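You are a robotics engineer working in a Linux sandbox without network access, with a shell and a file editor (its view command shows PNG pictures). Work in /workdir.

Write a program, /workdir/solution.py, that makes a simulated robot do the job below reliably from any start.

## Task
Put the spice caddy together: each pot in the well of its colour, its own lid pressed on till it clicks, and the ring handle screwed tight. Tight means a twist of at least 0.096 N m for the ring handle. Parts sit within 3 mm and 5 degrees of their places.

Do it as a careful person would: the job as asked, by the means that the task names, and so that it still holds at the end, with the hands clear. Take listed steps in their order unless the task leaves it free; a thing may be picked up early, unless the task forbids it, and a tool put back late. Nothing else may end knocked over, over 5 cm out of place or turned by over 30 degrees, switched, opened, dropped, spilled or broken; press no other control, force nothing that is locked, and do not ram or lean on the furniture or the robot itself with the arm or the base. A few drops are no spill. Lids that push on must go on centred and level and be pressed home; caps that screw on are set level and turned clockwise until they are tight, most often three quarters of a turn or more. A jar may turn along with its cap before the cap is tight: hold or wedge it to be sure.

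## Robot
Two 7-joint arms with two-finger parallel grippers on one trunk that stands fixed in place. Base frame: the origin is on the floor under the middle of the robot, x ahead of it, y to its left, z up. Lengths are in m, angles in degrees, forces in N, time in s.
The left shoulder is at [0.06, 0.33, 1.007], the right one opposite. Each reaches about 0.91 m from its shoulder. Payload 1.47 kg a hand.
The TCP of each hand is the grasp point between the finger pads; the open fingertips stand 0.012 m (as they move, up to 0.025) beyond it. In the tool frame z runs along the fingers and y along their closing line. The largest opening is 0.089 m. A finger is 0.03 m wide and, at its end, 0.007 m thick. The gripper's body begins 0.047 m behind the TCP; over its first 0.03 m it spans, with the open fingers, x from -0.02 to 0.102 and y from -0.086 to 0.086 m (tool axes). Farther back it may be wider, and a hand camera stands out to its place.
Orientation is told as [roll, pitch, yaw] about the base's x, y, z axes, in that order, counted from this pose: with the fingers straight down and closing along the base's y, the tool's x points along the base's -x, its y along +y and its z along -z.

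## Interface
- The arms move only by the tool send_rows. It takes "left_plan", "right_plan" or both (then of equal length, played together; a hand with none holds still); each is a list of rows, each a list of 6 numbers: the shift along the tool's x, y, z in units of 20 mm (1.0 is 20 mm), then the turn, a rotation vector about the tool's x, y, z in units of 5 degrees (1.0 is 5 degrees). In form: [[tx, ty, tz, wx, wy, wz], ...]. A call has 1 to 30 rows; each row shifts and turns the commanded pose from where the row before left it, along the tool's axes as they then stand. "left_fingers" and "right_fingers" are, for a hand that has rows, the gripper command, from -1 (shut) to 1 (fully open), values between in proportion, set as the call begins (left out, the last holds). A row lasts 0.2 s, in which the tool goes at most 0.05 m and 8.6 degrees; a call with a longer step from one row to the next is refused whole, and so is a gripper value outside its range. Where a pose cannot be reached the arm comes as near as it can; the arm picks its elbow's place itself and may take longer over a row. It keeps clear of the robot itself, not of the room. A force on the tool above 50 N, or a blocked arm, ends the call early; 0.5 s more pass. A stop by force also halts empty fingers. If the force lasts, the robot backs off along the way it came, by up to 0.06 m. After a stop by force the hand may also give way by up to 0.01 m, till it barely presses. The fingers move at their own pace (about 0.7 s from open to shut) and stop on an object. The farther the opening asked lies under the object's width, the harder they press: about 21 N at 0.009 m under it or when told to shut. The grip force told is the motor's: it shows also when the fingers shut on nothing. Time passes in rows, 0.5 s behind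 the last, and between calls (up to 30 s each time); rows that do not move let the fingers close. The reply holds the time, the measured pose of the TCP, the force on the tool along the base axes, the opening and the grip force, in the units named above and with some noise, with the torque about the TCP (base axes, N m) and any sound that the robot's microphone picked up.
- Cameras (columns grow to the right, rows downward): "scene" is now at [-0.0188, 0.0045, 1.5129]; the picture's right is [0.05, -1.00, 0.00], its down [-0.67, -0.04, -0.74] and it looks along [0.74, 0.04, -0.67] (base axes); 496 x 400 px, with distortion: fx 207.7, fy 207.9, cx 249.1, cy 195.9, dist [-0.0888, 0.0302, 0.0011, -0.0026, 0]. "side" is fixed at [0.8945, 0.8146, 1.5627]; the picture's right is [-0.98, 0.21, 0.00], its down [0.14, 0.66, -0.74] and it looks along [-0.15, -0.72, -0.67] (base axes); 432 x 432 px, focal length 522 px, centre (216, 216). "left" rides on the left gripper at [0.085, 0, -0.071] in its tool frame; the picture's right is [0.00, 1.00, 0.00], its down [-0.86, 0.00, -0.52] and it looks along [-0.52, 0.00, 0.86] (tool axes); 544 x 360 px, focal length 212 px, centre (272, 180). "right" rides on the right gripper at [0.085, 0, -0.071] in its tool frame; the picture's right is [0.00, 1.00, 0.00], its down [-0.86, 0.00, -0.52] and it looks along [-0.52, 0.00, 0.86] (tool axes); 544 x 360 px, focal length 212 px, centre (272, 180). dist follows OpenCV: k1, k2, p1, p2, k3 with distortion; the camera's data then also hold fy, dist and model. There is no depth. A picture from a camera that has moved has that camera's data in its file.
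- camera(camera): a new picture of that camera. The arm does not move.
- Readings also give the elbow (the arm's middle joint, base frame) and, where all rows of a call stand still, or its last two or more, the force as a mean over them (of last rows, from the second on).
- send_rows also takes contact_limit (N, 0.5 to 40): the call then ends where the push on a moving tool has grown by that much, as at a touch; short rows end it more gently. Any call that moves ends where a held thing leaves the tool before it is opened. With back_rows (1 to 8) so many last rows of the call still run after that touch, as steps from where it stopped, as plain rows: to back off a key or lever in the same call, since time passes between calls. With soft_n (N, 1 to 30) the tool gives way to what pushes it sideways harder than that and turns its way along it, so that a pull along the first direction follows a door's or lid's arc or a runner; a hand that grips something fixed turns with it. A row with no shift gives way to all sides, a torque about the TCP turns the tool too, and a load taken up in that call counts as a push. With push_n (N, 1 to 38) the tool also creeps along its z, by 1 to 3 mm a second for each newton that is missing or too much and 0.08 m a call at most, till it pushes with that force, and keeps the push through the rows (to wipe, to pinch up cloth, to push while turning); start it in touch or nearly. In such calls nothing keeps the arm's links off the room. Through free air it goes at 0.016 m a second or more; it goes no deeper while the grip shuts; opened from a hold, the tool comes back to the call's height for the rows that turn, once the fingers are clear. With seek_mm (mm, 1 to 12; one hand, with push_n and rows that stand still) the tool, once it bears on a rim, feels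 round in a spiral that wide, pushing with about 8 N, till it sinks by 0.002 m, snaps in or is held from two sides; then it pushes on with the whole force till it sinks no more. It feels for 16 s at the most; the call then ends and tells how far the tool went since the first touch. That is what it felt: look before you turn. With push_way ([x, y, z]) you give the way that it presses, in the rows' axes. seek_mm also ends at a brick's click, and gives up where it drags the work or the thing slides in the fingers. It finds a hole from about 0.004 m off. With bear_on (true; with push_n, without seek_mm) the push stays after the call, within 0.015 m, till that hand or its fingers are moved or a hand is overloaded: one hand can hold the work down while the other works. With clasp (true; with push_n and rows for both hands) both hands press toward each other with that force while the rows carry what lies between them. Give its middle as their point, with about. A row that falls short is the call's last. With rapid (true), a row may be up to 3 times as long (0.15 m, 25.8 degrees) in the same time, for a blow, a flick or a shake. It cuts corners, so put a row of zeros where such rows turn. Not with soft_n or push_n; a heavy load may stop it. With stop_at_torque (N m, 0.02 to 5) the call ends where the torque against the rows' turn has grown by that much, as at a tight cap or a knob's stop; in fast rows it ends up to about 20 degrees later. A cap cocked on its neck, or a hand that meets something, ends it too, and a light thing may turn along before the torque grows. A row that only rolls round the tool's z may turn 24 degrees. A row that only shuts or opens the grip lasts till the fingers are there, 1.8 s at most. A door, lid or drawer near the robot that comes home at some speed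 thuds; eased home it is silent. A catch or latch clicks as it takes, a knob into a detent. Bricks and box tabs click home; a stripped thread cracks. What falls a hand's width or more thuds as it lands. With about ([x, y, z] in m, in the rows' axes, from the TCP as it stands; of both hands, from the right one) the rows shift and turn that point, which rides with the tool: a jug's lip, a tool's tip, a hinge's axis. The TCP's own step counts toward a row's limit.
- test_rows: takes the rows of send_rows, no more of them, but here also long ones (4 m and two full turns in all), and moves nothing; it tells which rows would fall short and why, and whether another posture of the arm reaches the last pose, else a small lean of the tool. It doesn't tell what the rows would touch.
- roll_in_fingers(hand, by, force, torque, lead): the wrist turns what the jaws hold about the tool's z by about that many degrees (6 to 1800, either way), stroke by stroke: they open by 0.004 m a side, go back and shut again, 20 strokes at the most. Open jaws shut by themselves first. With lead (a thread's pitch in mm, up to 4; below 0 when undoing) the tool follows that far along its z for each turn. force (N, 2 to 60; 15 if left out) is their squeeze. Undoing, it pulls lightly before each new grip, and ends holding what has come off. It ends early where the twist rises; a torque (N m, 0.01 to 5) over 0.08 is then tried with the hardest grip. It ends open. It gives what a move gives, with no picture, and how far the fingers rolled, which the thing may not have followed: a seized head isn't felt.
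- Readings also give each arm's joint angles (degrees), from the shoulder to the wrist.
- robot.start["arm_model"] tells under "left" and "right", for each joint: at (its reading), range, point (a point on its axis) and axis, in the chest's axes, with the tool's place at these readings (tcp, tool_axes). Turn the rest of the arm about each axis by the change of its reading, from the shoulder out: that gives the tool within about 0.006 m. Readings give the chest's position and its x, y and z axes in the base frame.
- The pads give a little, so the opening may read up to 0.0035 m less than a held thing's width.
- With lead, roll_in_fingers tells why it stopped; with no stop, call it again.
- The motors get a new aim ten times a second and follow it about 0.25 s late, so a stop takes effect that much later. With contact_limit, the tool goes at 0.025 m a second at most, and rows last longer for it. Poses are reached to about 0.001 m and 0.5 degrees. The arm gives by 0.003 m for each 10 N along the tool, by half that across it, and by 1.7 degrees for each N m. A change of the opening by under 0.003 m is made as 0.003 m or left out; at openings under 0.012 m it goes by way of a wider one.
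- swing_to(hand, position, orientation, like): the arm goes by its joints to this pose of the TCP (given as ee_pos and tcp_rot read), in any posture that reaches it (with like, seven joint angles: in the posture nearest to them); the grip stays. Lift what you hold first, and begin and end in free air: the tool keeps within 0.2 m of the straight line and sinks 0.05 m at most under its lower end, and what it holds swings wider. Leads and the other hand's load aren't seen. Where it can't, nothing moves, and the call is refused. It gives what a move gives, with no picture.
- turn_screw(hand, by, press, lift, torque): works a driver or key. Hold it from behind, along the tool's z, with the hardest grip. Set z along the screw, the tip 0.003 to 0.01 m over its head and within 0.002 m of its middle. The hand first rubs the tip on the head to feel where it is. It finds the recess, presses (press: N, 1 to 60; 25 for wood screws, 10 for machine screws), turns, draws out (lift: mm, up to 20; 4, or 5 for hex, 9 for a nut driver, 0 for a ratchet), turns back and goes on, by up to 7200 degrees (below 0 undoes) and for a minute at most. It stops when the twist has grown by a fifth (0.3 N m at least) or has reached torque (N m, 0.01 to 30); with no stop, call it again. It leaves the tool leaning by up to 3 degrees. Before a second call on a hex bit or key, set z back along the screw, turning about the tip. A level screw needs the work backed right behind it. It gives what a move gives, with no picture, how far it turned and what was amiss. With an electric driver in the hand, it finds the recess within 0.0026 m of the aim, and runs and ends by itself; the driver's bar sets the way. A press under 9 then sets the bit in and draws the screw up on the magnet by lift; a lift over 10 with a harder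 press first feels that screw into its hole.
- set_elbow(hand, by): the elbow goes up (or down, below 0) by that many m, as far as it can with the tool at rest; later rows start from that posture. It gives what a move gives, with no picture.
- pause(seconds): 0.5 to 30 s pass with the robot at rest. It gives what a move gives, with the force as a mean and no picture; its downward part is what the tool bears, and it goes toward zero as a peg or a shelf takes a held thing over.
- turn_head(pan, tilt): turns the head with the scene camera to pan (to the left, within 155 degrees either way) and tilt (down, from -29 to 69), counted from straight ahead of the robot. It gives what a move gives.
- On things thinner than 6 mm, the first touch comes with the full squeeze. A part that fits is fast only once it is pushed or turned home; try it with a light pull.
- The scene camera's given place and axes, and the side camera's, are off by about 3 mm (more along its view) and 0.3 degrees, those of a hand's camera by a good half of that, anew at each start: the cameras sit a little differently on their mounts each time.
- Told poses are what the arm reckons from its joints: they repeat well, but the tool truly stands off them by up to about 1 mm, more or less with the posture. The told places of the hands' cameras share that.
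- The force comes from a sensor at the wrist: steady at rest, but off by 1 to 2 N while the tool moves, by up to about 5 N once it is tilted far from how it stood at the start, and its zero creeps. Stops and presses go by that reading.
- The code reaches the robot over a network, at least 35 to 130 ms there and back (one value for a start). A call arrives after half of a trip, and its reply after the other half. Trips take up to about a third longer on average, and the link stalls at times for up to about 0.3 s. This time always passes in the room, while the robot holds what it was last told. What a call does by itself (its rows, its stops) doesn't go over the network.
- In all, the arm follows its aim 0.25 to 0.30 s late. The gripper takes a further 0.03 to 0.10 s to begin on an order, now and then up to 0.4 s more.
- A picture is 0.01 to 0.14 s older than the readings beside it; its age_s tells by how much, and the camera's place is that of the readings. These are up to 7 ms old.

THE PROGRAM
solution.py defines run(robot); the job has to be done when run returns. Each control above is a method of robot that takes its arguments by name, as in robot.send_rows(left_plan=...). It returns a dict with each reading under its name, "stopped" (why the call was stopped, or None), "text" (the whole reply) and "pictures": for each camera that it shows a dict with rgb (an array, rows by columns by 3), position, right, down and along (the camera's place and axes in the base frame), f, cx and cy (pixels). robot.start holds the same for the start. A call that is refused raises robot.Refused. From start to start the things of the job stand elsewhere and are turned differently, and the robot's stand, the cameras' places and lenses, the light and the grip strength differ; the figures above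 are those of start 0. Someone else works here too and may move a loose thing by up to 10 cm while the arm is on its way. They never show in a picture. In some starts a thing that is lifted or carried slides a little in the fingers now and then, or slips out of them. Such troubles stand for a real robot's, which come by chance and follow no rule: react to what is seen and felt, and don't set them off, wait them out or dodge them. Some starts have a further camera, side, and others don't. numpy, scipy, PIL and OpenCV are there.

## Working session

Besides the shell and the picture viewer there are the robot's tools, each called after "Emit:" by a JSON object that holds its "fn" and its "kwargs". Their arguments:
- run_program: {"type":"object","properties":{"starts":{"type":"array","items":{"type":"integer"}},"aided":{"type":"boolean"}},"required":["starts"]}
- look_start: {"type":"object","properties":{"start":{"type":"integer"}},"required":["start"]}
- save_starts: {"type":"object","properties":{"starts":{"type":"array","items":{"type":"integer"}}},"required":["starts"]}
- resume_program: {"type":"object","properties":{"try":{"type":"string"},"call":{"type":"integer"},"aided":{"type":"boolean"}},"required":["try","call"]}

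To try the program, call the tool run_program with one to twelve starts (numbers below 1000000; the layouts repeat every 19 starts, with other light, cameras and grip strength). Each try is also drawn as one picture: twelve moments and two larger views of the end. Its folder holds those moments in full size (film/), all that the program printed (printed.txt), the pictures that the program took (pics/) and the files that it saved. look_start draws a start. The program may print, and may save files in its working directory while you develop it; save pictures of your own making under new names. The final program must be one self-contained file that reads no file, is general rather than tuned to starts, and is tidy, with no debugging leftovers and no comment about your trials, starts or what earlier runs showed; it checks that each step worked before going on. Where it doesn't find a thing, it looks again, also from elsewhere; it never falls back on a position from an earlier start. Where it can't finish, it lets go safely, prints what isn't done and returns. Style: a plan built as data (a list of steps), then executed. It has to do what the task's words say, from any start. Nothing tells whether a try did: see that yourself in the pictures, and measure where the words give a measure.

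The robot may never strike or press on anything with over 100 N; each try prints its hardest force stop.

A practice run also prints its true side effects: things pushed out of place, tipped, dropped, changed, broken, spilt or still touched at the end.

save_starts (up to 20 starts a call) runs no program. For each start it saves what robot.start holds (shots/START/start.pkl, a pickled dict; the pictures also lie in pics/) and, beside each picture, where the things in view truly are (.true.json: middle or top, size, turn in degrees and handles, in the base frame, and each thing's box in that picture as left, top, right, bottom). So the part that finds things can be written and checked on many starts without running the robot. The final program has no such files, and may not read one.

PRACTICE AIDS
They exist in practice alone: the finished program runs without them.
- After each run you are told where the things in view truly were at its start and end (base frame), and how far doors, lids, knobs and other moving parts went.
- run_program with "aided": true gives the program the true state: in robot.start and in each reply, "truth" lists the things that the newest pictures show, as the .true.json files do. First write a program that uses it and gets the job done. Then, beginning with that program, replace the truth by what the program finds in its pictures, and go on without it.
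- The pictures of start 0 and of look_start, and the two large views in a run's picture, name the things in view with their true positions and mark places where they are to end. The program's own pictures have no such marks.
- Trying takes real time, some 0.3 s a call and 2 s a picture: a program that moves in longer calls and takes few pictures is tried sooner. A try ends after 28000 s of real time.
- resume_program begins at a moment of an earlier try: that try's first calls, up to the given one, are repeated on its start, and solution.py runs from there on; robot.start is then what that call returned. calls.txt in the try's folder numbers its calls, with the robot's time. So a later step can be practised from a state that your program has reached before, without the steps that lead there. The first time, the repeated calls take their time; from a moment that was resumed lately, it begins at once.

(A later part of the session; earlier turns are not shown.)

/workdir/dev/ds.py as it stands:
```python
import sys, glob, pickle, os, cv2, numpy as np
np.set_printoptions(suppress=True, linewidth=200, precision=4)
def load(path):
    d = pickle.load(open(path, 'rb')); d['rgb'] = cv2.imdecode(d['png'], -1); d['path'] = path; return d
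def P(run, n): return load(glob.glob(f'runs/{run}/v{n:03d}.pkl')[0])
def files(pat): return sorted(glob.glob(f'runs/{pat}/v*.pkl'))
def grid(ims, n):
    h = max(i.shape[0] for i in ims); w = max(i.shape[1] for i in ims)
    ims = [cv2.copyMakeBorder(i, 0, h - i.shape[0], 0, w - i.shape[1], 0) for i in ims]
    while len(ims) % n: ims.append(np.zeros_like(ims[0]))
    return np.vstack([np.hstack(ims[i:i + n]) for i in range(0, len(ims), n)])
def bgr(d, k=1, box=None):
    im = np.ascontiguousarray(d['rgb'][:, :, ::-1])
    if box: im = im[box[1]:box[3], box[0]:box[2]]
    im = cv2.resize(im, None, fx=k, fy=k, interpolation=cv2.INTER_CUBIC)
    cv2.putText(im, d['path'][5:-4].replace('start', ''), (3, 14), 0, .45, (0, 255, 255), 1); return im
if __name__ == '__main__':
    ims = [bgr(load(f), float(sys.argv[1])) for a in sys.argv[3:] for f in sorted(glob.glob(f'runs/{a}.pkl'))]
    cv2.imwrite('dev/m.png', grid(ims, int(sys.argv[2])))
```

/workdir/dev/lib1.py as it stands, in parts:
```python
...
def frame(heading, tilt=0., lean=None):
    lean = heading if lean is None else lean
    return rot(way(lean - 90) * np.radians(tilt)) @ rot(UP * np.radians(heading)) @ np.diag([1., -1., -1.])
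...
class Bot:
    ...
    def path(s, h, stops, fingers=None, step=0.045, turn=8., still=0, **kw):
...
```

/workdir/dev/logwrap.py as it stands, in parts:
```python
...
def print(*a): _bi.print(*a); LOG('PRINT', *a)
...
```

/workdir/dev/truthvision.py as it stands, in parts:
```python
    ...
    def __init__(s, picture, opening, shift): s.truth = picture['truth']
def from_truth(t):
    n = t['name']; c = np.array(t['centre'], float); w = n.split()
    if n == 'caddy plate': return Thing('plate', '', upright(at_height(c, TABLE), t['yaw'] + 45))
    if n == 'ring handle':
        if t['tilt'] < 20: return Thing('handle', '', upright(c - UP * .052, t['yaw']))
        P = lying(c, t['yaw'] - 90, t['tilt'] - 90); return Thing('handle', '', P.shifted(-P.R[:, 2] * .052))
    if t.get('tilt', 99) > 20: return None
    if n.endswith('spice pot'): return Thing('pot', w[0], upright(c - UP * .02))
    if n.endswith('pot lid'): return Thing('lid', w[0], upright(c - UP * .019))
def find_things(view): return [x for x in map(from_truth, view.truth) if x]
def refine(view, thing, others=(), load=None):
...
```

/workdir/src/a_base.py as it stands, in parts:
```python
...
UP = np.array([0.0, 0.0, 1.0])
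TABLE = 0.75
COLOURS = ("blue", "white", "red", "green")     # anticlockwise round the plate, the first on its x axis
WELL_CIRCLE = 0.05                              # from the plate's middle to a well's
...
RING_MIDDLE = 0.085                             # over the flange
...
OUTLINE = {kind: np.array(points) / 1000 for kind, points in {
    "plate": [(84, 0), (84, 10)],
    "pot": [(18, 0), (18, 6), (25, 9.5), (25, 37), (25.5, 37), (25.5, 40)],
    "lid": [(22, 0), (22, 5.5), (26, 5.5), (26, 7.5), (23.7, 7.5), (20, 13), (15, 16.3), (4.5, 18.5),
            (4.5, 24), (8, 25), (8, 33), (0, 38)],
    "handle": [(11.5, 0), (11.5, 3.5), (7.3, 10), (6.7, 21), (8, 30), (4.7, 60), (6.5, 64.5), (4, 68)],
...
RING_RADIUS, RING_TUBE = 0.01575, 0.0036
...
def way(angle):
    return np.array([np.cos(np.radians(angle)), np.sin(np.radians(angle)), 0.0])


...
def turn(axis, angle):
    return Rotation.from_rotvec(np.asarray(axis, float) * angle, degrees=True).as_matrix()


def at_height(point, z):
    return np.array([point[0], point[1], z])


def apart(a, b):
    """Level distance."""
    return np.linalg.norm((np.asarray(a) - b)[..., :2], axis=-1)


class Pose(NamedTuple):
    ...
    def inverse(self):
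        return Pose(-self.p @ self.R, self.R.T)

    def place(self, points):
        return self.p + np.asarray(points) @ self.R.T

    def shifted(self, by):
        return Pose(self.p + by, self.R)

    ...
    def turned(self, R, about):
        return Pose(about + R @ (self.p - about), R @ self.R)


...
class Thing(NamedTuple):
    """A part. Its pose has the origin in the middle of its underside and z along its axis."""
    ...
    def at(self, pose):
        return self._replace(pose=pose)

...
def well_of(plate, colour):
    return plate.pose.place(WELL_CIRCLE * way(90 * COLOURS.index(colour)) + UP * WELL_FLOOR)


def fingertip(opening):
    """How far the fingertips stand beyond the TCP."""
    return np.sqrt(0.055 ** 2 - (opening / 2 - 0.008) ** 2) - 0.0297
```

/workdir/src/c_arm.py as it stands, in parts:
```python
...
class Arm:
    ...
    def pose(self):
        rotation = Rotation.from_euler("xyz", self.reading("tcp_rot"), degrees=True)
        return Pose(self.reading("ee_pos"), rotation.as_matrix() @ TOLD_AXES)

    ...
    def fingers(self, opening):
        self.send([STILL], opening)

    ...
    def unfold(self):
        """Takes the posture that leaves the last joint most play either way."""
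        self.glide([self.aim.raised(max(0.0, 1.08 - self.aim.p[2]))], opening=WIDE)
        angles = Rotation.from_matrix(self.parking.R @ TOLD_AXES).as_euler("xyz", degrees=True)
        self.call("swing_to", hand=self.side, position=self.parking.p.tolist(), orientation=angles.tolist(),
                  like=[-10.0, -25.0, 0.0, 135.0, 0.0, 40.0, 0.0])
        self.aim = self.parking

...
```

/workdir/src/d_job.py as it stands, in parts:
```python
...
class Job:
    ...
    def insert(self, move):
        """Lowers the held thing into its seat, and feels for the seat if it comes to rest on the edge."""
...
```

View /workdir/dev/m.png

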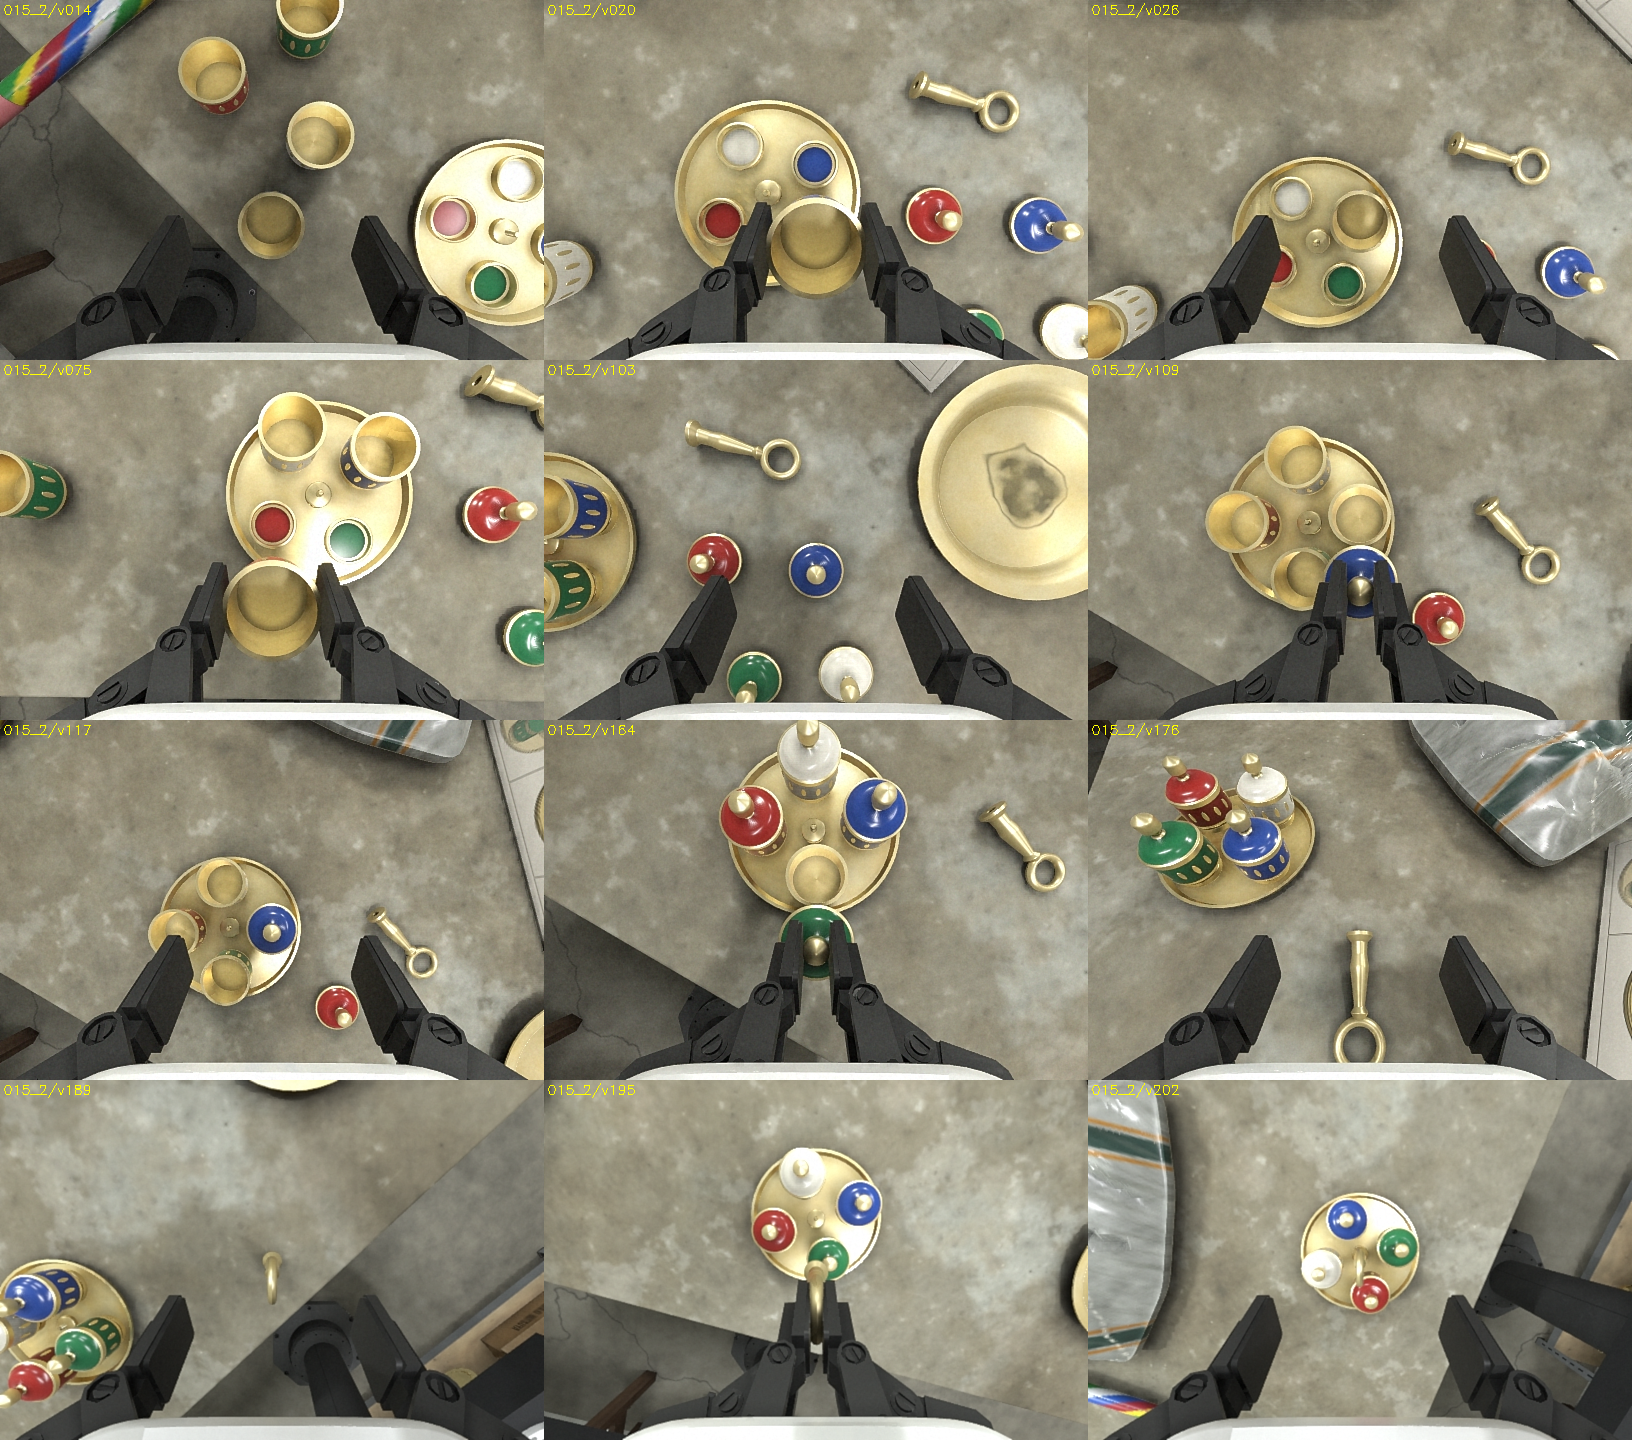

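```bash
cd /workdir; cat > dev/slides.py <<'E'
import sys; sys.path.insert(0,'dev')
from ds import *
H={'pot':.02,'lid':.019,'handle':.052}
for f in files(sys.argv[1]):
    d=pickle.load(open(f,'rb'))
    if not d['load']: continue
    k,c,p,R=d['load']; tp,tR=d['tool']
    w=tp+tR@(p+R[:,2]*H[k])
    nm={'pot':f'{c} spice pot','lid':f'{c} pot lid','handle':'ring handle'}[k]
    t=[t for t in d['truth'] if t['name']==nm]
    if not t: print(f,nm,'not in truth'); continue
    e=(np.array(t[0]['centre'])-w)*1e3; h=tR[:,0]*[1,1,0]; h/=np.linalg.norm(h)
    print(f[5:],nm,'fwd %.1f side %.1f up %.1f'%(e@h,e@np.cross([0,0,1],h),e[2]),'tilt',t[0].get('tilt'),'o',d['opening'])
E
python3 dev/slides.py '01[45]*'
```

```text
014_start0/v020.pkl blue spice pot fwd -0.8 side -0.5 up 0.1 tilt 0 o 0.0503
014_start0/v037.pkl white spice pot fwd 0.1 side 0.4 up -0.1 tilt 0 o 0.05
014_start0/v053.pkl red spice pot fwd 0.2 side 1.5 up -0.3 tilt 0 o 0.0503
014_start17/v019.pkl blue spice pot fwd 0.3 side -0.7 up 0.2 tilt 0 o 0.0503
014_start17/v035.pkl white spice pot fwd 0.6 side -0.6 up 0.2 tilt 0 o 0.0499
014_start17/v052.pkl red spice pot fwd -0.1 side 0.5 up 0.1 tilt 0 o 0.0503
014_start17/v068.pkl green spice pot fwd -0.5 side 0.0 up 0.3 tilt 0 o 0.0503
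014_start17/v085.pkl blue pot lid fwd 0.1 side -0.2 up 0.6 tilt 0 o 0.016
014_start17/v103.pkl white pot lid fwd 0.1 side 0.1 up 0.5 tilt 0 o 0.016
014_start17/v120.pkl red pot lid fwd -0.4 side -0.2 up -0.3 tilt 0 o 0.016
014_start17/v149.pkl green pot lid fwd -0.3 side -0.6 up 0.6 tilt 0 o 0.016
014_start17/v191.pkl ring handle fwd 0.9 side 0.6 up -0.4 tilt 0 o 0.0062
015_start0/v020.pkl blue spice pot fwd 0.1 side -0.7 up -0.3 tilt 0 o 0.0503
015_start0/v038.pkl white spice pot fwd -0.1 side -0.0 up 0.6 tilt 0 o 0.0503
015_start0/v054.pkl red spice pot fwd 0.2 side 1.3 up 0.3 tilt 1 o 0.0503
015_start0/v070.pkl green spice pot fwd -0.7 side 1.4 up 0.2 tilt 0 o 0.0503
015_start0/v087.pkl blue pot lid fwd 0.0 side -1.1 up 0.0 tilt 0 o 0.016
015_start0/v107.pkl white pot lid fwd -0.4 side 1.6 up 0.7 tilt 0 o 0.016
015_start0/v137.pkl red pot lid fwd 0.9 side -0.8 up 0.1 tilt 1 o 0.016
015_start0/v158.pkl green pot lid fwd 0.2 side 1.0 up 0.5 tilt 0 o 0.016
015_start0/v189.pkl ring handle fwd 1.8 side 0.8 up -0.0 tilt 0 o 0.0065
015_start1/v021.pkl blue spice pot fwd 0.4 side -0.1 up 0.3 tilt 0 o 0.0504
015_start1/v038.pkl white spice pot fwd 0.8 side 0.4 up 1.4 tilt 0 o 0.0504
015_start1/v056.pkl red spice pot fwd -0.5 side -0.4 up -1.6 tilt 0 o 0.0501
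015_start1/v074.pkl green spice pot fwd 0.1 side -0.1 up -0.1 tilt 0 o 0.0501
015_start1/v103.pkl blue pot lid fwd -0.4 side -0.1 up -0.1 tilt 0 o 0.016
015_start1/v120.pkl white pot lid fwd 0.8 side -0.0 up 0.4 tilt 0 o 0.016
015_start1/v139.pkl red pot lid fwd 0.9 side 0.5 up -5.2 tilt 0 o 0.016
015_start1/v162.pkl red pot lid fwd -0.2 side 0.9 up 0.4 tilt 0 o 0.016
015_start1/v181.pkl green pot lid fwd -0.3 side -0.2 up -5.6 tilt 1 o 0.016
015_start1/v202.pkl green pot lid fwd -0.3 side -0.2 up -1.1 tilt 0 o 0.016
015_start1/v243.pkl ring handle fwd -0.3 side -0.1 up -0.2 tilt 0 o 0.0064
015_start2/v020.pkl blue spice pot fwd 0.6 side -0.9 up -0.0 tilt 0 o 0.05
015_start2/v038.pkl white spice pot fwd 1.1 side -0.4 up -0.1 tilt 0 o 0.0504
015_start2/v057.pkl white spice pot fwd 0.1 side -0.3 up 0.1 tilt 0 o 0.0504
015_start2/v075.pkl red spice pot fwd -0.1 side 0.4 up 0.2 tilt 0 o 0.0504
015_start2/v093.pkl green spice pot fwd 0.0 side -0.1 up 0.0 tilt 0 o 0.0504
015_start2/v109.pkl blue pot lid fwd 0.2 side 0.3 up 0.1 tilt 0 o 0.016
015_start2/v128.pkl white pot lid fwd 0.0 side -0.4 up -0.3 tilt 0 o 0.016
015_start2/v146.pkl red pot lid fwd 0.1 side -0.0 up -0.4 tilt 0 o 0.016
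015_start2/v164.pkl green pot lid fwd -0.1 side -0.4 up -0.6 tilt 0 o 0.016
015_start2/v195.pkl ring handle fwd -0.2 side 0.5 up -0.1 tilt 0 o 0.0064
015_start3/v021.pkl blue spice pot fwd -0.5 side 0.4 up 0.2 tilt 0 o 0.0504
015_start3/v037.pkl white spice pot fwd -0.2 side -0.2 up -0.2 tilt 0 o 0.0504
015_start3/v053.pkl red spice pot fwd -0.4 side 0.3 up 0.0 tilt 0 o 0.0504
015_start3/v069.pkl green spice pot fwd -0.2 side -0.3 up 0.2 tilt 0 o 0.0504
015_start3/v086.pkl blue pot lid fwd -0.7 side -0.5 up -0.3 tilt 0 o 0.0161
015_start3/v107.pkl white pot lid fwd -0.1 side -0.4 up 0.1 tilt 0 o 0.0161
015_start3/v125.pkl red pot lid fwd -0.4 side -0.2 up -0.1 tilt 0 o 0.0161
015_start3/v144.pkl green pot lid fwd 0.0 side -0.1 up -0.2 tilt 0 o 0.0161
015_start3/v188.pkl ring handle fwd -0.1 side 0.3 up -0.2 tilt 0 o 0.0064
```

```bash
cd /workdir; sed -n '/^36 /,/^63 /p' runs/015_start2/log.txt | cut -c1-250; python3 - <<'E'
import sys; sys.path.insert(0,'dev')
from ds import *
for n in (20,26,38,45,48,57,63,75,195,202):
    d=P('015_start2',n); print(n,[(t['name'][:9],t['centre'],t['yaw'],t.get('tilt')) for t in d['truth'] if t['name'] in('caddy plate','white spice pot')])
E
```

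```text
36 glide<pick<seat_pot r t=62.1 [630.7, 164.3, 821.6] [-0.2, 31.0, -134.8] F [0.3, -0.1, -2.2] Mz 0.02 o 0.0504   
37 glide<travel<aim_at_seat r t=64.7 [706.5, -24.9, 848.7] [-0.2, 31.1, -134.8] F [0.2, 0.2, -2.0] Mz 0.01 o 0.0504   
38 camera right aim_at_seat<insert<seat_pot 
39 glide<travel<insert r t=66.6 [741.3, 10.5, 813.1] [-0.1, 31.1, -134.8] F [0.2, 0.1, -1.9] Mz 0.01 o 0.0504   
40 lower<insert<seat_pot r t=69.0 [740.8, 10.3, 800.3] [-0.1, 31.2, -134.7] F [-4.4, -3.0, 4.8] Mz 0.04 o 0.0504 {'contact_limit': 10}  
41 insert<seat_pot r t=80.5 [736.1, 18.0, 796.1] [0.0, 31.4, -134.6] F [-5.9, -4.1, 7.8] Mz 0.11 o 0.0504 {'push_n': 9, 'seek_mm': 4} ['the right tool went since the first touch: [-0.0047, 0.0076, -0.0042]'] 
42 fingers<let_go<seat_pot r t=82.8 [736.1, 17.9, 796.2] [0.0, 31.4, -134.7] F [0.4, -0.3, -0.3] Mz 0.04 o 0.0608 {'fingers': 0.37}  
43 glide<let_go<seat_pot r t=84.0 [736.7, 19.0, 860.2] [0.0, 31.4, -134.7] F [0.3, -0.3, -0.1] Mz 0.03 o 0.0608   
44 fingers<confirm<seat_pot r t=85.2 [736.6, 18.9, 860.1] [0.0, 31.4, -134.7] F [0.2, -0.4, -0.3] Mz 0.04 o 0.0888 {'fingers': 1.0}  
45 camera right confirm<seat_pot 
46 glide<travel<survey r t=89.0 [470.6, -439.4, 1070.8] [0.2, 30.7, -180.0] F [0.1, -0.4, -0.3] Mz 0.04 o 0.0888   
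47 glide<travel<survey l t=91.8 [578.5, 119.6, 1047.1] [-0.3, 28.2, 179.8] F [-0.9, 1.0, 1.1] Mz -0.08 o 0.0888 {'fingers': 1.0}  
48 camera left survey<find<seat_pot 
49 glide<travel<pick l t=94.8 [469.7, 440.1, 1069.6] [-0.3, 31.1, 180.0] F [-0.9, 0.6, 1.3] Mz -0.06 o 0.0888   
50 glide<travel<pick r t=98.6 [736.0, 17.0, 851.3] [0.0, 30.8, -135.0] F [0.5, -0.2, -0.2] Mz 0.04 o 0.0888 {'fingers': 1.0}  
51 camera right pick<seat_pot 
52 glide<pick<seat_pot r t=99.6 [736.3, 17.0, 842.0] [0.0, 30.8, -135.0] F [0.3, -0.3, -0.3] Mz 0.03 o 0.064 {'fingers': 0.44}  
53 lower<pick<seat_pot r t=102.2 [735.8, 16.8, 795.5] [0.0, 30.8, -135.1] F [0.2, -0.3, -0.1] Mz 0.03 o 0.064 {'contact_limit': 8}  
54 fingers<pick<seat_pot r t=103.7 [735.6, 16.9, 795.5] [-0.3, 31.2, -135.2] F [0.3, -0.4, -0.2] Mz 0.04 o 0.0504 {'fingers': -1.0}  
55 glide<pick<seat_pot r t=105.1 [735.9, 17.0, 824.8] [-0.3, 31.2, -135.3] F [0.3, -0.3, -2.3] Mz 0.03 o 0.0504   
56 glide<travel<aim_at_seat r t=106.7 [700.5, -19.1, 846.4] [-0.3, 31.2, -135.3] F [0.4, -0.2, -2.1] Mz 0.03 o 0.0504   
57 camera right aim_at_seat<insert<seat_pot 
58 glide<travel<insert r t=108.6 [735.3, 15.8, 811.9] [-0.3, 31.2, -135.3] F [0.4, -0.2, -1.9] Mz 0.03 o 0.0504   
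59 lower<insert<seat_pot r t=111.1 [735.8, 16.3, 795.5] [-0.3, 31.2, -135.2] F [0.6, 0.0, 1.2] Mz 0.02 o 0.0504 {'contact_limit': 10}  
60 fingers<let_go<seat_pot r t=112.1 [735.6, 16.1, 793.5] [-0.3, 31.2, -135.2] F [0.2, -0.1, 0.1] Mz 0.02 o 0.0608 {'fingers': 0.37}  
61 glide<let_go<seat_pot r t=113.3 [735.8, 16.1, 863.5] [-0.3, 31.2, -135.3] F [0.3, -0.2, 0.0] Mz 0.03 o 0.0608   
62 fingers<confirm<seat_pot r t=114.5 [735.7, 16.3, 863.5] [-0.3, 31.2, -135.2] F [0.2, -0.2, -0.1] Mz 0.02 o 0.0888 {'fingers': 1.0}  
63 camera right confirm<seat_pot 
20 [('caddy pla', [0.699, -0.016, 0.758], -103.0, 0), ('white spi', [0.631, 0.166, 0.77], -102.0, 0)]
26 [('caddy pla', [0.699, -0.016, 0.758], -103.0, 0), ('white spi', [0.631, 0.166, 0.77], -102.0, 0)]
38 [('caddy pla', [0.699, -0.016, 0.758], -103.0, 0), ('white spi', [0.708, -0.024, 0.826], -102.0, 0)]
45 [('caddy pla', [0.695, -0.01, 0.758], -102.0, 0), ('white spi', [0.737, 0.018, 0.774], -102.0, 0)]
48 [('caddy pla', [0.695, -0.01, 0.758], -102.0, 0), ('white spi', [0.737, 0.018, 0.774], -102.0, 0)]
57 [('caddy pla', [0.695, -0.01, 0.758], -102.0, 0), ('white spi', [0.702, -0.018, 0.825], -102.0, 0)]
63 [('caddy pla', [0.695, -0.01, 0.758], -102.0, 0), ('white spi', [0.738, 0.018, 0.774], -102.0, 0)]
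75 [('caddy pla', [0.695, -0.01, 0.758], -102.0, 0), ('white spi', [0.738, 0.018, 0.774], -102.0, 0)]
195 [('caddy pla', [0.695, -0.01, 0.758], -102.0, 0), ('white spi', [0.737, 0.018, 0.774], -103.0, 0)]
202 [('caddy pla', [0.695, -0.01, 0.758], -102.0, 0), ('white spi', [0.737, 0.018, 0.774], -103.0, 0)]
```

```bash
cd /workdir; awk '/===== set the ring/{f=1} f' runs/015_start3/log.txt | grep -v "rest<\|fingers<turn" | tail -52 | cut -c1-200
```

```text
187 glide<travel<aim_at_seat l t=292.8 [657.4, 49.9, 943.8] [-0.1, 19.9, -156.8] F [-0.3, 0.1, -0.7] Mz -0.01 o 0.0064   
188 camera left aim_at_seat<insert<start_handle 
189 glide<travel<insert l t=294.6 [702.6, 69.9, 879.8] [-0.1, 19.9, -156.9] F [0.2, -0.3, -0.7] Mz 0.03 o 0.0064   
190 lower<insert<start_handle l t=297.0 [703.1, 70.0, 863.5] [-0.1, 20.0, -156.9] F [-1.3, 0.2, 2.6] Mz 0.01 o 0.0064 {'contact_limit': 10}  
191 start_handle l t=301.1 [705.4, 76.0, 863.6] [0.0, 20.1, 113.2] F [0.4, -0.3, 2.7] Mz 0.04 o 0.0064   
192 fingers<let_go<start_handle l t=302.3 [705.3, 76.1, 861.6] [0.2, 20.0, 113.1] F [0.3, -0.6, 0.5] Mz 0.0 o 0.0575 {'fingers': 0.3}  
193 glide<let_go<start_handle l t=303.6 [705.1, 76.0, 961.9] [0.0, 20.2, 113.1] F [0.1, -0.8, 0.1] Mz 0.02 o 0.0575   
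194 fingers<confirm<start_handle l t=304.6 [704.9, 75.8, 961.9] [0.0, 20.2, 113.1] F [-0.2, -0.8, 0.1] Mz 0.03 o 0.0888 {'fingers': 1.0}  
195 camera left confirm<start_handle 
===== screw the ring handle tight
196 glide<travel<screw_handle l t=308.6 [701.8, 70.0, 917.2] [0.1, 20.0, -157.1] F [0.2, -0.4, 0.2] Mz 0.03 o 0.0575 {'fingers': 0.3}  
197 lower<screw_handle l t=311.6 [701.4, 69.7, 862.4] [0.1, 19.9, -157.1] F [-0.1, -0.1, 0.0] Mz 0.02 o 0.0575 {'contact_limit': 8}  
200 turn_ring<screw_handle l t=319.0 [704.7, 77.4, 862.3] [-0.1, 20.1, 113.5] F [2.1, 3.3, 0.2] Mz 0.02 o 0.0389 {'stop_at_torque': 0.1}  
204 glide<screw_handle l t=326.3 [700.5, 68.6, 863.1] [0.1, 19.9, -156.7] F [-0.4, -0.1, 0.3] Mz -0.01 o 0.058   
205 glide<screw_handle l t=327.2 [701.8, 69.8, 863.1] [0.1, 19.9, -156.7] F [-0.2, -0.3, 0.2] Mz 0.02 o 0.058   
208 turn_ring<screw_handle l t=333.9 [704.9, 77.0, 863.0] [0.0, 20.1, 112.9] F [1.9, -2.5, 0.4] Mz 0.04 o 0.0064 {'stop_at_torque': 0.1}  
212 glide<screw_handle l t=340.5 [702.3, 70.0, 862.2] [0.3, 20.0, -156.7] F [0.2, -0.3, -0.1] Mz 0.02 o 0.058   
215 turn_ring<screw_handle l t=347.3 [705.0, 76.5, 862.2] [0.1, 20.1, 113.3] F [4.2, -1.0, 0.2] Mz 0.06 o 0.0389 {'stop_at_torque': 0.1}  
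219 glide<screw_handle l t=354.1 [701.6, 69.8, 862.5] [-0.1, 19.9, -156.7] F [0.3, 0.5, 0.2] Mz -0.01 o 0.058   
222 turn_ring<screw_handle l t=362.2 [704.7, 77.2, 862.1] [-0.1, 20.0, 113.2] F [1.3, 0.0, 0.4] Mz 0.05 o 0.0064 {'stop_at_torque': 0.1}  
226 glide<screw_handle l t=370.3 [701.5, 69.4, 861.2] [0.2, 19.9, -156.7] F [0.0, -0.2, -0.2] Mz 0.01 o 0.0584   
229 turn_ring<screw_handle l t=377.2 [704.6, 77.2, 861.3] [0.0, 20.0, 113.1] F [3.6, -0.7, 0.2] Mz 0.05 o 0.0389 {'stop_at_torque': 0.1}  
233 glide<screw_handle l t=383.7 [701.0, 70.0, 862.4] [0.0, 20.0, -156.8] F [-0.3, -0.2, 0.1] Mz 0.01 o 0.058   
236 turn_ring<screw_handle l t=390.5 [704.1, 77.6, 862.2] [0.0, 20.1, 113.0] F [1.2, 0.0, 0.5] Mz 0.01 o 0.0064 {'stop_at_torque': 0.1}  
240 glide<screw_handle l t=397.1 [700.8, 70.6, 861.6] [0.1, 20.2, -157.0] F [-0.7, 0.0, 0.3] Mz -0.01 o 0.058   
241 glide<screw_handle l t=398.1 [703.1, 69.8, 860.6] [-0.1, 19.7, -156.6] F [-0.5, 0.2, 0.4] Mz -0.02 o 0.058   
244 turn_ring<screw_handle l t=406.4 [705.1, 75.7, 860.7] [-0.2, 19.8, 113.3] F [0.3, -0.4, 0.4] Mz 0.01 o 0.0389 {'stop_at_torque': 0.1}  
248 glide<screw_handle l t=413.1 [702.4, 68.8, 861.3] [-0.2, 20.1, -156.7] F [-0.3, -0.1, 0.0] Mz 0.0 o 0.058   
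251 turn_ring<screw_handle l t=419.5 [704.8, 76.9, 861.3] [0.0, 20.1, 113.5] F [0.6, 0.5, 0.2] Mz -0.01 o 0.0064 {'stop_at_torque': 0.1}  
255 glide<screw_handle l t=426.3 [702.7, 69.7, 861.2] [-0.1, 19.7, -156.7] F [-0.2, -0.1, 0.4] Mz 0.02 o 0.058   
258 turn_ring<screw_handle l t=432.8 [705.1, 76.1, 861.0] [-0.1, 19.8, 113.5] F [-0.3, 0.1, 0.2] Mz 0.05 o 0.0389 {'stop_at_torque': 0.1}  
262 glide<screw_handle l t=439.2 [702.0, 69.4, 861.0] [0.0, 19.9, -156.6] F [-0.3, 0.1, 0.5] Mz 0.0 o 0.058   
265 turn_ring<screw_handle l t=445.6 [704.7, 76.8, 861.0] [-0.1, 19.9, 113.3] F [0.4, 0.1, 0.6] Mz 0.05 o 0.0064 {'stop_at_torque': 0.1}  
269 glide<screw_handle l t=452.3 [702.0, 68.9, 859.9] [-0.1, 20.3, -156.6] F [-0.1, 0.1, 0.6] Mz 0.0 o 0.0575   
272 turn_ring<screw_handle l t=459.2 [704.9, 76.3, 859.7] [0.0, 20.2, 113.2] F [1.4, -2.9, 0.6] Mz 0.04 o 0.0389 {'stop_at_torque': 0.1}  
276 glide<screw_handle l t=465.6 [702.6, 70.7, 861.0] [-0.2, 19.8, -156.9] F [-0.5, -0.2, 0.3] Mz 0.02 o 0.058   
279 turn_ring<screw_handle l t=472.3 [704.9, 76.0, 860.9] [-0.1, 20.0, 112.9] F [1.2, -2.6, 0.5] Mz 0.02 o 0.0064 {'stop_at_torque': 0.1}  
283 glide<screw_handle l t=478.9 [701.1, 69.9, 859.9] [0.0, 19.7, -156.7] F [-0.2, -0.2, 0.1] Mz 0.01 o 0.0575   
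286 turn_ring<screw_handle l t=486.0 [704.4, 77.7, 860.1] [-0.1, 19.8, 113.3] F [0.4, 0.3, 0.6] Mz 0.02 o 0.0389 {'stop_at_torque': 0.1}  
290 glide<screw_handle l t=492.6 [701.5, 69.9, 860.3] [-0.2, 19.9, -156.8] F [0.0, 0.1, 0.4] Mz 0.0 o 0.058   
293 turn_ring<screw_handle l t=499.3 [704.5, 77.3, 860.3] [-0.1, 20.0, 113.2] F [0.8, -0.5, 0.7] Mz 0.01 o 0.0064 {'stop_at_torque': 0.1}  
297 glide<screw_handle l t=505.9 [701.5, 70.6, 859.1] [0.1, 20.0, -156.9] F [-0.3, 0.0, 0.5] Mz 0.01 o 0.058   
300 turn_ring<screw_handle l t=512.6 [703.7, 77.0, 859.0] [0.0, 20.2, 122.7] F [0.3, -1.5, 0.6] Mz -0.13 o 0.0389 {'stop_at_torque': 0.1} ['stopped in row 17 (left hand): the torque grew by the amount
301 turn_ring<screw_handle l t=513.9 [703.8, 77.0, 859.0] [0.0, 20.2, 122.0] F [0.1, -1.3, 0.3] Mz 0.14 o 0.0389   
302 turn_ring<screw_handle l t=515.3 [703.9, 77.1, 859.0] [0.0, 20.2, 120.5] F [-0.5, -0.6, 0.5] Mz 0.19 o 0.0389   
303 turn_ring<screw_handle l t=516.6 [704.0, 77.1, 859.0] [0.0, 20.2, 118.9] F [-0.3, -0.9, 0.4] Mz 0.2 o 0.0389   
307 glide<screw_handle l t=521.0 [704.0, 77.7, 929.5] [0.0, 20.2, 118.7] F [0.1, -0.2, 0.2] Mz 0.01 o 0.058   
===== draw the hands back
308 glide<stand_clear l t=524.6 [468.2, 437.8, 1070.4] [-0.2, 30.9, -179.9] F [0.6, -0.6, 0.5] Mz 0.04 o 0.0888 {'fingers': 1.0}  
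309 glide<stand_clear l t=525.5 [469.9, 440.7, 1070.4] [0.3, 30.9, -179.6] F [0.4, -0.7, 0.0] Mz 0.05 o 0.0888 {'fingers': 1.0}  
310 glide<stand_clear r t=526.9 [470.0, -439.2, 1070.5] [0.0, 31.0, 179.9] F [1.1, -0.4, -0.7] Mz 0.03 o 0.0888 {'fingers': 1.0}  
PRINT The spice caddy is together.
```

```bash
cd /workdir; cat > src/b_vision.py <<'E'
# ---------------------------------------------------------------- pictures

ZOOM = 2                                        # pictures are enlarged by this before edges are taken
HUES = {"red": (335, 18), "green": (95, 185), "blue": (195, 265), "brass": (28, 70)}

# The circles (radius, height) along which each kind of thing shows an edge.
CIRCLES = {kind: np.array(circles) / 1000 for kind, circles in {
    "plate": [(84, 10), (84, 0), (80.5, 10), (11.7, 9)],
    "well": [(16, 4), (19, 9), (21.7, 9)],
    "pot": [(25.5, 40), (22, 40), (25, 37), (25, 12.5)],
    "lid": [(26, 7.5), (23.7, 7.5), (8, 33)],
    "handle": [(11.5, 3.5)],
}.items()}


def circle(radius, height, count):
    """Points of a level circle and its directions there."""
    angles = np.linspace(0, 2 * np.pi, count, endpoint=False)
    x, y = np.cos(angles), np.sin(angles)
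    return np.c_[radius * x, radius * y, np.full(count, height)], np.c_[-y, x, 0 * x]


def contour(kind, eye):
    """Points and directions of the lines along which a thing's round surfaces turn away from the eye."""
    radii, heights = OUTLINE[kind].T
    z = np.arange(0.001, heights[-1], 0.002)
    r = np.interp(z, heights, radii)
    flare = (np.interp(z + 2e-4, heights, radii) - r) / 2e-4
    cosine = (r + flare * (eye[2] - z)) / max(np.hypot(*eye[:2]), 1e-6)
    z, r, flare, cosine = (values[abs(cosine) < 0.95] for values in (z, r, flare, cosine))
    lines = []
    for side in (-1, 1):
        angles = np.arctan2(eye[1], eye[0]) + side * np.arccos(cosine)
        x, y = np.cos(angles), np.sin(angles)
        lines.append((np.c_[r * x, r * y, z], np.c_[flare * x, flare * y, np.ones_like(z)]))
        if kind == "handle":
            core, along = (points[:, [0, 2, 1]] for points in circle(RING_RADIUS, 0, 36))
            core += UP * RING_MIDDLE
            out = np.cross(along, eye - core)
            lines.append((core + side * RING_TUBE * out / np.linalg.norm(out, axis=1, keepdims=True), along))
    return lines


def edges_of(thing, eye):
    """Points and directions of a thing's edges, in the base frame."""
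    lines = [circle(r, z, 24 + int(r * 900)) for r, z in CIRCLES[thing.kind]]
    if thing.kind == "plate":
        rings = [circle(r, z, 30) for r, z in CIRCLES["well"]]
        lines += [(points + WELL_CIRCLE * way(90 * k), along) for k in range(4) for points, along in rings]
    else:
        lines += contour(thing.kind, thing.pose.inverse().place(eye))
    points, along = map(np.vstack, zip(*lines))
    return thing.pose.place(points), along @ thing.pose.R.T


def patches_of(thing):
    """Points on a thing's painted surfaces, by colour."""
    if thing.kind == "plate":
        disc = np.vstack([circle(r, 0, 12)[0] for r in (0.005, 0.011)])
        return {colour: well_of(thing, colour) + disc for colour in COLOURS}
    rings = {"pot": [(0.025, 0.016), (0.025, 0.022), (0.025, 0.028)], "lid": [(0.020, 0.013), (0.015, 0.0163)]}
    return {thing.colour: thing.pose.place(np.vstack([circle(r, z, 36)[0] for r, z in rings[thing.kind]]))}


def behind(points, eye, thing, margin):
    """Which points a thing, grown by the margin, hides from the eye."""
    local = thing.pose.inverse()
    points, eye = local.place(points), local.place(eye)
    rays = (eye - points) / np.linalg.norm(eye - points, axis=1, keepdims=True)
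    samples = points[:, None] + rays[:, None] * np.arange(0.002, 0.11, 0.003)[:, None]
    outline = SOLID.get(thing.kind, OUTLINE[thing.kind])
    radius = np.interp(samples[..., 2], outline[:, 1], outline[:, 0], left=-1, right=-1)
    inside = np.hypot(samples[..., 0], samples[..., 1]) < radius + margin
    if thing.kind == "handle":
        across = np.hypot(samples[..., 0], samples[..., 2] - RING_MIDDLE) - RING_RADIUS
        inside |= np.hypot(across, samples[..., 1]) < RING_TUBE + margin
    return inside.any(axis=1)


SOLID = {"plate": np.array([(0.084, 0), (0.084, 0.0035)])}


class View:
    """A hand camera's picture, prepared for matching edges and reading colours."""

    def __init__(self, picture, tool, opening, shift):
        self.tool = tool
        self.eye = np.array(picture["position"]) + tool.R @ shift
        self.axes = np.array([picture["right"], picture["down"], picture["along"]])
        self.focal, self.centre = ZOOM * picture["f"], ZOOM * np.array([picture["cx"], picture["cy"]])
        self.rgb = cv2.resize(np.float32(picture["rgb"]), None, fx=ZOOM, fy=ZOOM, interpolation=cv2.INTER_CUBIC)
        self.rgb = cv2.GaussianBlur(self.rgb.clip(0, 255), (0, 0), 0.6 * ZOOM)
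        self.free = self.past_hand(opening)

        # An edge is a complex number: its strength among its neighbours, at twice the angle of its normal.
        levels = np.log(self.rgb + 25)
        slope = cv2.Sobel(levels, -1, 1, 0, scale=ZOOM / 8) + 1j * cv2.Sobel(levels, -1, 0, 1, scale=ZOOM / 8)
        self.contrast = np.mean(abs(slope) ** 2, axis=2, dtype=np.float32)
        strongest = cv2.dilate(self.contrast, cv2.getStructuringElement(cv2.MORPH_ELLIPSE, (3 * ZOOM + 1,) * 2))
        self.all_edges = np.complex64(np.mean(slope ** 2, axis=2) / (strongest + 0.025 ** 2))
        self.edges = self.all_edges * self.free

    def past_hand(self, opening):
        """The part of the picture that the hand itself leaves free."""
        free = np.ones(self.rgb.shape[:2], np.uint8)
        half, tip = opening / 2, fingertip(opening)
        pad = [(half - 0.0005, tip + 0.001), (half + 0.009, tip + 0.001), (half + 0.014, tip - 0.03), (half - 0.0005, tip - 0.03)]
        link = [(half + 0.003, tip - 0.025), (half + 0.02, tip - 0.025), (0.07, -0.04), (0.012, -0.04)]
        for side, part in product((-1, 1), (pad, link)):
            corners = self.project(self.tool.place([(x, side * y, z) for x in (-0.0155, 0.013) for y, z in part]))
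            cv2.fillConvexPoly(free, cv2.convexHull(np.int32(corners)), 0)
        free[int(self.project(self.tool.place([0.026, 0, -0.047]))[1]):] = 0
        free[[0, -1]] = free[:, [0, -1]] = 0
        return free.astype(bool)

    def project(self, points):
        local = (points - self.eye) @ self.axes.T
        return self.focal * local[..., :2] / np.maximum(local[..., 2:], 1e-3) + self.centre

    def read(self, image, points):
        pixels = self.project(points).astype(int)
        return image[pixels[..., 1].clip(0, image.shape[0] - 1), pixels[..., 0].clip(0, image.shape[1] - 1)]

    def shows(self, points, thing, others):
        """Which points of a thing are in sight."""
        seen = self.read(self.free, points) & ~behind(points, self.eye, thing, -0.0005)
        for other in others:
            if other.name != thing.name:
                seen &= ~behind(points, self.eye, other, 0.001)
        return seen

    def normals(self, points, along):
        """What an edge through these points reads, at full strength, conjugated."""
        tangent = (self.project(points + 1e-4 * along) - self.project(points)) @ [1, -1j]
        return np.complex64(-tangent ** 2 / (abs(tangent) ** 2 + 1e-12))

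    def match(self, points, along, shifts, edges=None):
        """How well the picture bears out these edges, at each of the shifts: about 0 to 1."""
        found = self.read(self.edges if edges is None else edges, np.float32(points + shifts[:, None]))
        return (found @ self.normals(points, along)).real / max(len(points), 1)


def lattice(*spans):
    """All combinations of the values from -reach to reach, given (reach, step) for each coordinate."""
    values = [np.arange(-round(reach / step), round(reach / step) + 1) * step for reach, step in spans]
    return np.stack(np.meshgrid(*values, indexing="ij"), axis=-1).reshape(-1, len(spans))


def fit(view, things, others=(), reach=0.008, rise=0.0, spin=0.0):
    """Shifts things together, and turns them about the upright, to where their edges match the picture best.

    Returns the first of them and the match.
    """
    pixel = np.linalg.norm(things[0].middle - view.eye) * ZOOM / view.focal
    step, angle = pixel, np.degrees(pixel / 0.05)
    for _ in range(3):
        lines = []
        for thing in things:
            points, along = edges_of(thing, view.eye)
            seen = view.shows(points, thing, [*things, *others])
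            lines.append((points[seen], along[seen]))
        points, along = map(np.vstack, zip(*lines))
        if len(points) < 25:
            return things[0], 0.0
        shifts, middle = lattice((reach, step), (reach, step), (rise, 2 * step)), things[0].middle
        turns = [turn(UP, yaw) for yaw in lattice((spin, angle))[:, 0]]
        scores = np.array([view.match(middle + (points - middle) @ R.T, along @ R.T, shifts) for R in turns])
        best = np.unravel_index(scores.argmax(), scores.shape)
        things = [thing.at(thing.pose.turned(turns[best[0]], middle).shifted(shifts[best[1]])) for thing in things]
        reach, rise, spin = step, min(rise, 2 * step), min(spin, angle)
        step, angle = step / 3, angle / 3
    return things[0], scores.max()


def finger_edges(opening):
    """Points and directions of the wide open fingers' edges, in the tool frame."""
    y, z = opening / 2, 0.01058
    segments = np.array([
        [(-0.012, y, z), (0.011, y, z)], [(-0.01453, y, z - 0.028), (-0.01453, y, z - 0.004)],
        [(0.01134, y + 0.003, z + 0.00383), (0.01134, y + 0.006, z + 0.00383)],
        [(0.01134, y + 0.00999, z - 0.002), (0.01134, y + 0.00999, z - 0.012)],
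        [(0.01134, y + 0.01099, z - 0.017), (0.01134, y + 0.01099, z - 0.027)]])
    segments = np.vstack([segments, segments * [1, -1, 1]])
    along = np.repeat(segments[:, 1] - segments[:, 0], 12, axis=0)
    return np.linspace(segments[:, 0], segments[:, 1], 12, axis=1).reshape(-1, 3), along


def camera_error(view, opening):
    """How far the camera sits from where it is taken to be, in the tool frame, going by the fingers."""
    points, along = finger_edges(opening)
    points, along, shift = view.tool.place(points), along @ view.tool.R.T, np.zeros(3)
    for reach, step in ((0.005, 0.0005), (0.0006, 0.0001)):
        shifts = shift + lattice(*[(reach, step)] * 3)
        shift = shifts[view.match(points, along, shifts, view.all_edges).argmax()]
    return -shift @ view.tool.R
E
cat > dev/vt.py <<'E'
import sys; sys.path.insert(0,'dev')
from ds import *
import time
exec(open('src/a_base.py').read()); exec(open('src/b_vision.py').read())
_t=open('dev/truthvision.py').read(); exec(_t[_t.index('def from_truth'):_t.index('def find_things')])
def mk(d, shift=None):
    return View(d, Pose(*d['tool']), d['opening'], np.zeros(3) if shift is None else shift)
def truths(d): return {t.name:t for t in map(from_truth,d['truth']) if t}
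def TH(t): return t and Thing(t[0],t[1],Pose(t[2],t[3]))
_cal={}
def cal(run,cam):
    if (run,cam) not in _cal:
        p=f'{run}/cal_{cam}.npy'
        if not os.path.exists(p):
            S=[camera_error(mk(d),d['opening']) for d in map(load,sorted(glob.glob(run+'/v*.pkl'))) if d['cam']==cam and d['opening']>.087 and not d['who'].startswith('survey')]
            np.save(p,np.median(S,axis=0) if S else np.zeros(3))
        _cal[run,cam]=np.load(p)
    return _cal[run,cam]
def mkc(d): return mk(d,cal(os.path.dirname(d['path']),d['cam']))
def draw(v,things,others=(),box=None,k=1,tag=''):
    im=np.ascontiguousarray(v.rgb[:,:,::-1].clip(0,255).astype(np.uint8)); im[~v.free]=im[~v.free]//2+np.uint8([60,0,0])
    if k!=1: im=cv2.resize(im,None,fx=k,fy=k)
    for t in things:
        p,a=edges_of(t,v.eye); s=v.shows(p,t,[*things,*others])
        for u in v.project(p[s]): cv2.circle(im,(int(u[0]*k),int(u[1]*k)),1,(255,0,255),-1) if k>=1 else im.__setitem__((min(max(int(u[1]*k),0),im.shape[0]-1),min(max(int(u[0]*k),0),im.shape[1]-1)),(255,0,255))
    if box is not None:
        c,h=(v.project(box[0])*k).astype(int),int(box[1]*k); im=cv2.copyMakeBorder(im,h,h,h,h,0)[max(c[1],0):max(c[1],0)+2*h,max(c[0],0):max(c[0],0)+2*h].copy()
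    cv2.putText(im,tag,(3,14),0,.45,(0,255,255),1); return im
E
cat > dev/t.py <<'E'
exec(open('dev/vt.py').read())
for run in sorted(glob.glob('runs/01[45]_*')):
    for cam in ('left','right'):
        t=time.time()
        S=np.array([camera_error(mk(d),d['opening']) for d in map(load,sorted(glob.glob(run+'/v*.pkl'))) if d['cam']==cam and d['opening']>.087 and not d['who'].startswith('survey')])*1e3
        if len(S): print(run,cam,len(S),np.median(S,axis=0).round(2),S.std(0).round(2),abs(S-np.median(S,axis=0)).max(0).round(1),round((time.time()-t)/len(S),2))
E
python3 dev/t.py
```

```text
runs/014_start0 left 5 [-2.59 -0.9   0.76] [0.32 0.24 0.15] [0.6 0.5 0.4] 0.25
runs/014_start0 right 2 [-0.02 -1.32 -2.06] [0.17 0.19 0.19] [0.2 0.2 0.2] 0.25
runs/014_start17 left 14 [ 1.63 -0.71 -1.35] [0.31 0.12 0.29] [0.7 0.2 0.5] 0.26
runs/014_start17 right 6 [ 1.81 -0.78 -0.53] [0.17 0.28 0.21] [0.3 0.5 0.4] 0.29
runs/015_start0 left 12 [-2.84 -1.04  0.69] [0.17 0.18 0.2 ] [0.3 0.4 0.4] 0.29
runs/015_start0 right 8 [ 0.03 -1.24 -2.17] [0.17 0.16 0.29] [0.3 0.4 0.6] 0.28
runs/015_start1 left 7 [-0.64 -1.12 -0.08] [0.08 0.15 0.21] [0.1 0.2 0.4] 0.21
runs/015_start1 right 16 [ 3.15  1.78 -3.52] [0.22 0.15 0.27] [0.5 0.2 0.8] 0.18
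runs/015_start2 left 2 [-0.89  0.03 -0.7 ] [0.1  0.03 0.01] [0.1 0.  0. ] 0.34
runs/015_start2 right 19 [-0.8  -0.61  0.22] [0.26 0.13 0.29] [0.5 0.4 0.7] 0.18
runs/015_start3 left 14 [2.28 1.26 1.53] [0.26 0.27 0.25] [0.5 0.5 0.6] 0.19
runs/015_start3 right 6 [0.39 1.2  1.07] [0.31 0.16 0.18] [0.5 0.3 0.3] 0.21
```

```bash
cd /workdir; cat > dev/scan.py <<'E'
exec(open('dev/vt.py').read())
import matplotlib; matplotlib.use('Agg'); import matplotlib.pyplot as plt
cfg={'plate':(np.r_[0:16:.5,76:88:.25],np.arange(-1,19,.5)),'well':(np.arange(13,25,.25),np.arange(0,14,.5)),'pot':(np.arange(15,29,.25),np.arange(0,44,.5)),'lid':(np.arange(2,29,.25),np.arange(0,40,.5))}
acc={k:np.zeros((len(z),len(r))) for k,(r,z) in cfg.items()}; n={k:0 for k in cfg}
for f in files('01[45]*')[::2]:
    d=load(f)
    if d['who'].startswith('survey'): continue
    v=mkc(d); T=truths(d)
    for t in T.values():
        if t.kind=='handle' or apart(t.middle,v.eye)>.13 or (d['load'] and t.name==TH(d['load']).name): continue
        if t.kind=='pot' and t.colour+' lid' in T and T[t.colour+' lid'].pose.p[2]>.76 and apart(T[t.colour+' lid'].pose.p,t.pose.p)<.01: continue
        t,s=fit(v,[t],list(T.values()),reach=.002,spin=1.5*(t.kind=='plate'))
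        if s<.3: continue
        jobs=[(t.kind,t.pose.p)]+([('well',at_height(well_of(t,c),TABLE)) for c in COLOURS if not(c+' pot' in T and apart(T[c+' pot'].pose.p,well_of(t,c))<.02)] if t.kind=='plate' else [])
        for k,o in jobs:
            r,z=cfg[k]; u,al=circle(1,0,40)
            X=o+(r[None,:,None,None]*u+z[:,None,None,None]*UP)*1e-3
            nn=v.normals(X,np.broadcast_to(al,X.shape))
            acc[k]+=(v.read(v.edges,X)*nn).real.mean(-1); n[k]+=1
fig,ax=plt.subplots(1,4,figsize=(20,7))
for a,(k,(r,z)) in zip(ax,cfg.items()):
    m=acc[k]/n[k]; a.imshow(m,origin='lower',aspect='auto',extent=[-.5,len(r)-.5,z[0]-.25,z[-1]+.25]); a.set_xticks(np.arange(len(r))[::4]); a.set_xticklabels(r[::4],rotation=90); a.set_title(f'{k} {n[k]} max {m.max():.2f}')
    from scipy.ndimage import maximum_filter
    print(k,[(r[j],z[i],round(m[i,j],2)) for i,j in zip(*np.where((m==maximum_filter(m,(7,5)))&(m>.2)))])
plt.tight_layout(); plt.savefig('dev/m.png',dpi=70)
E
python3 dev/scan.py 2>&1 | sed 's/np.float64//g'
```

```text
Traceback (most recent call last):
  File "/workdir/dev/scan.py", line 2, in <module>
    import matplotlib; matplotlib.use('Agg'); import matplotlib.pyplot as plt
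    ^^^^^^^^^^^^^^^^^
ModuleNotFoundError: No module named 'matplotlib'
```

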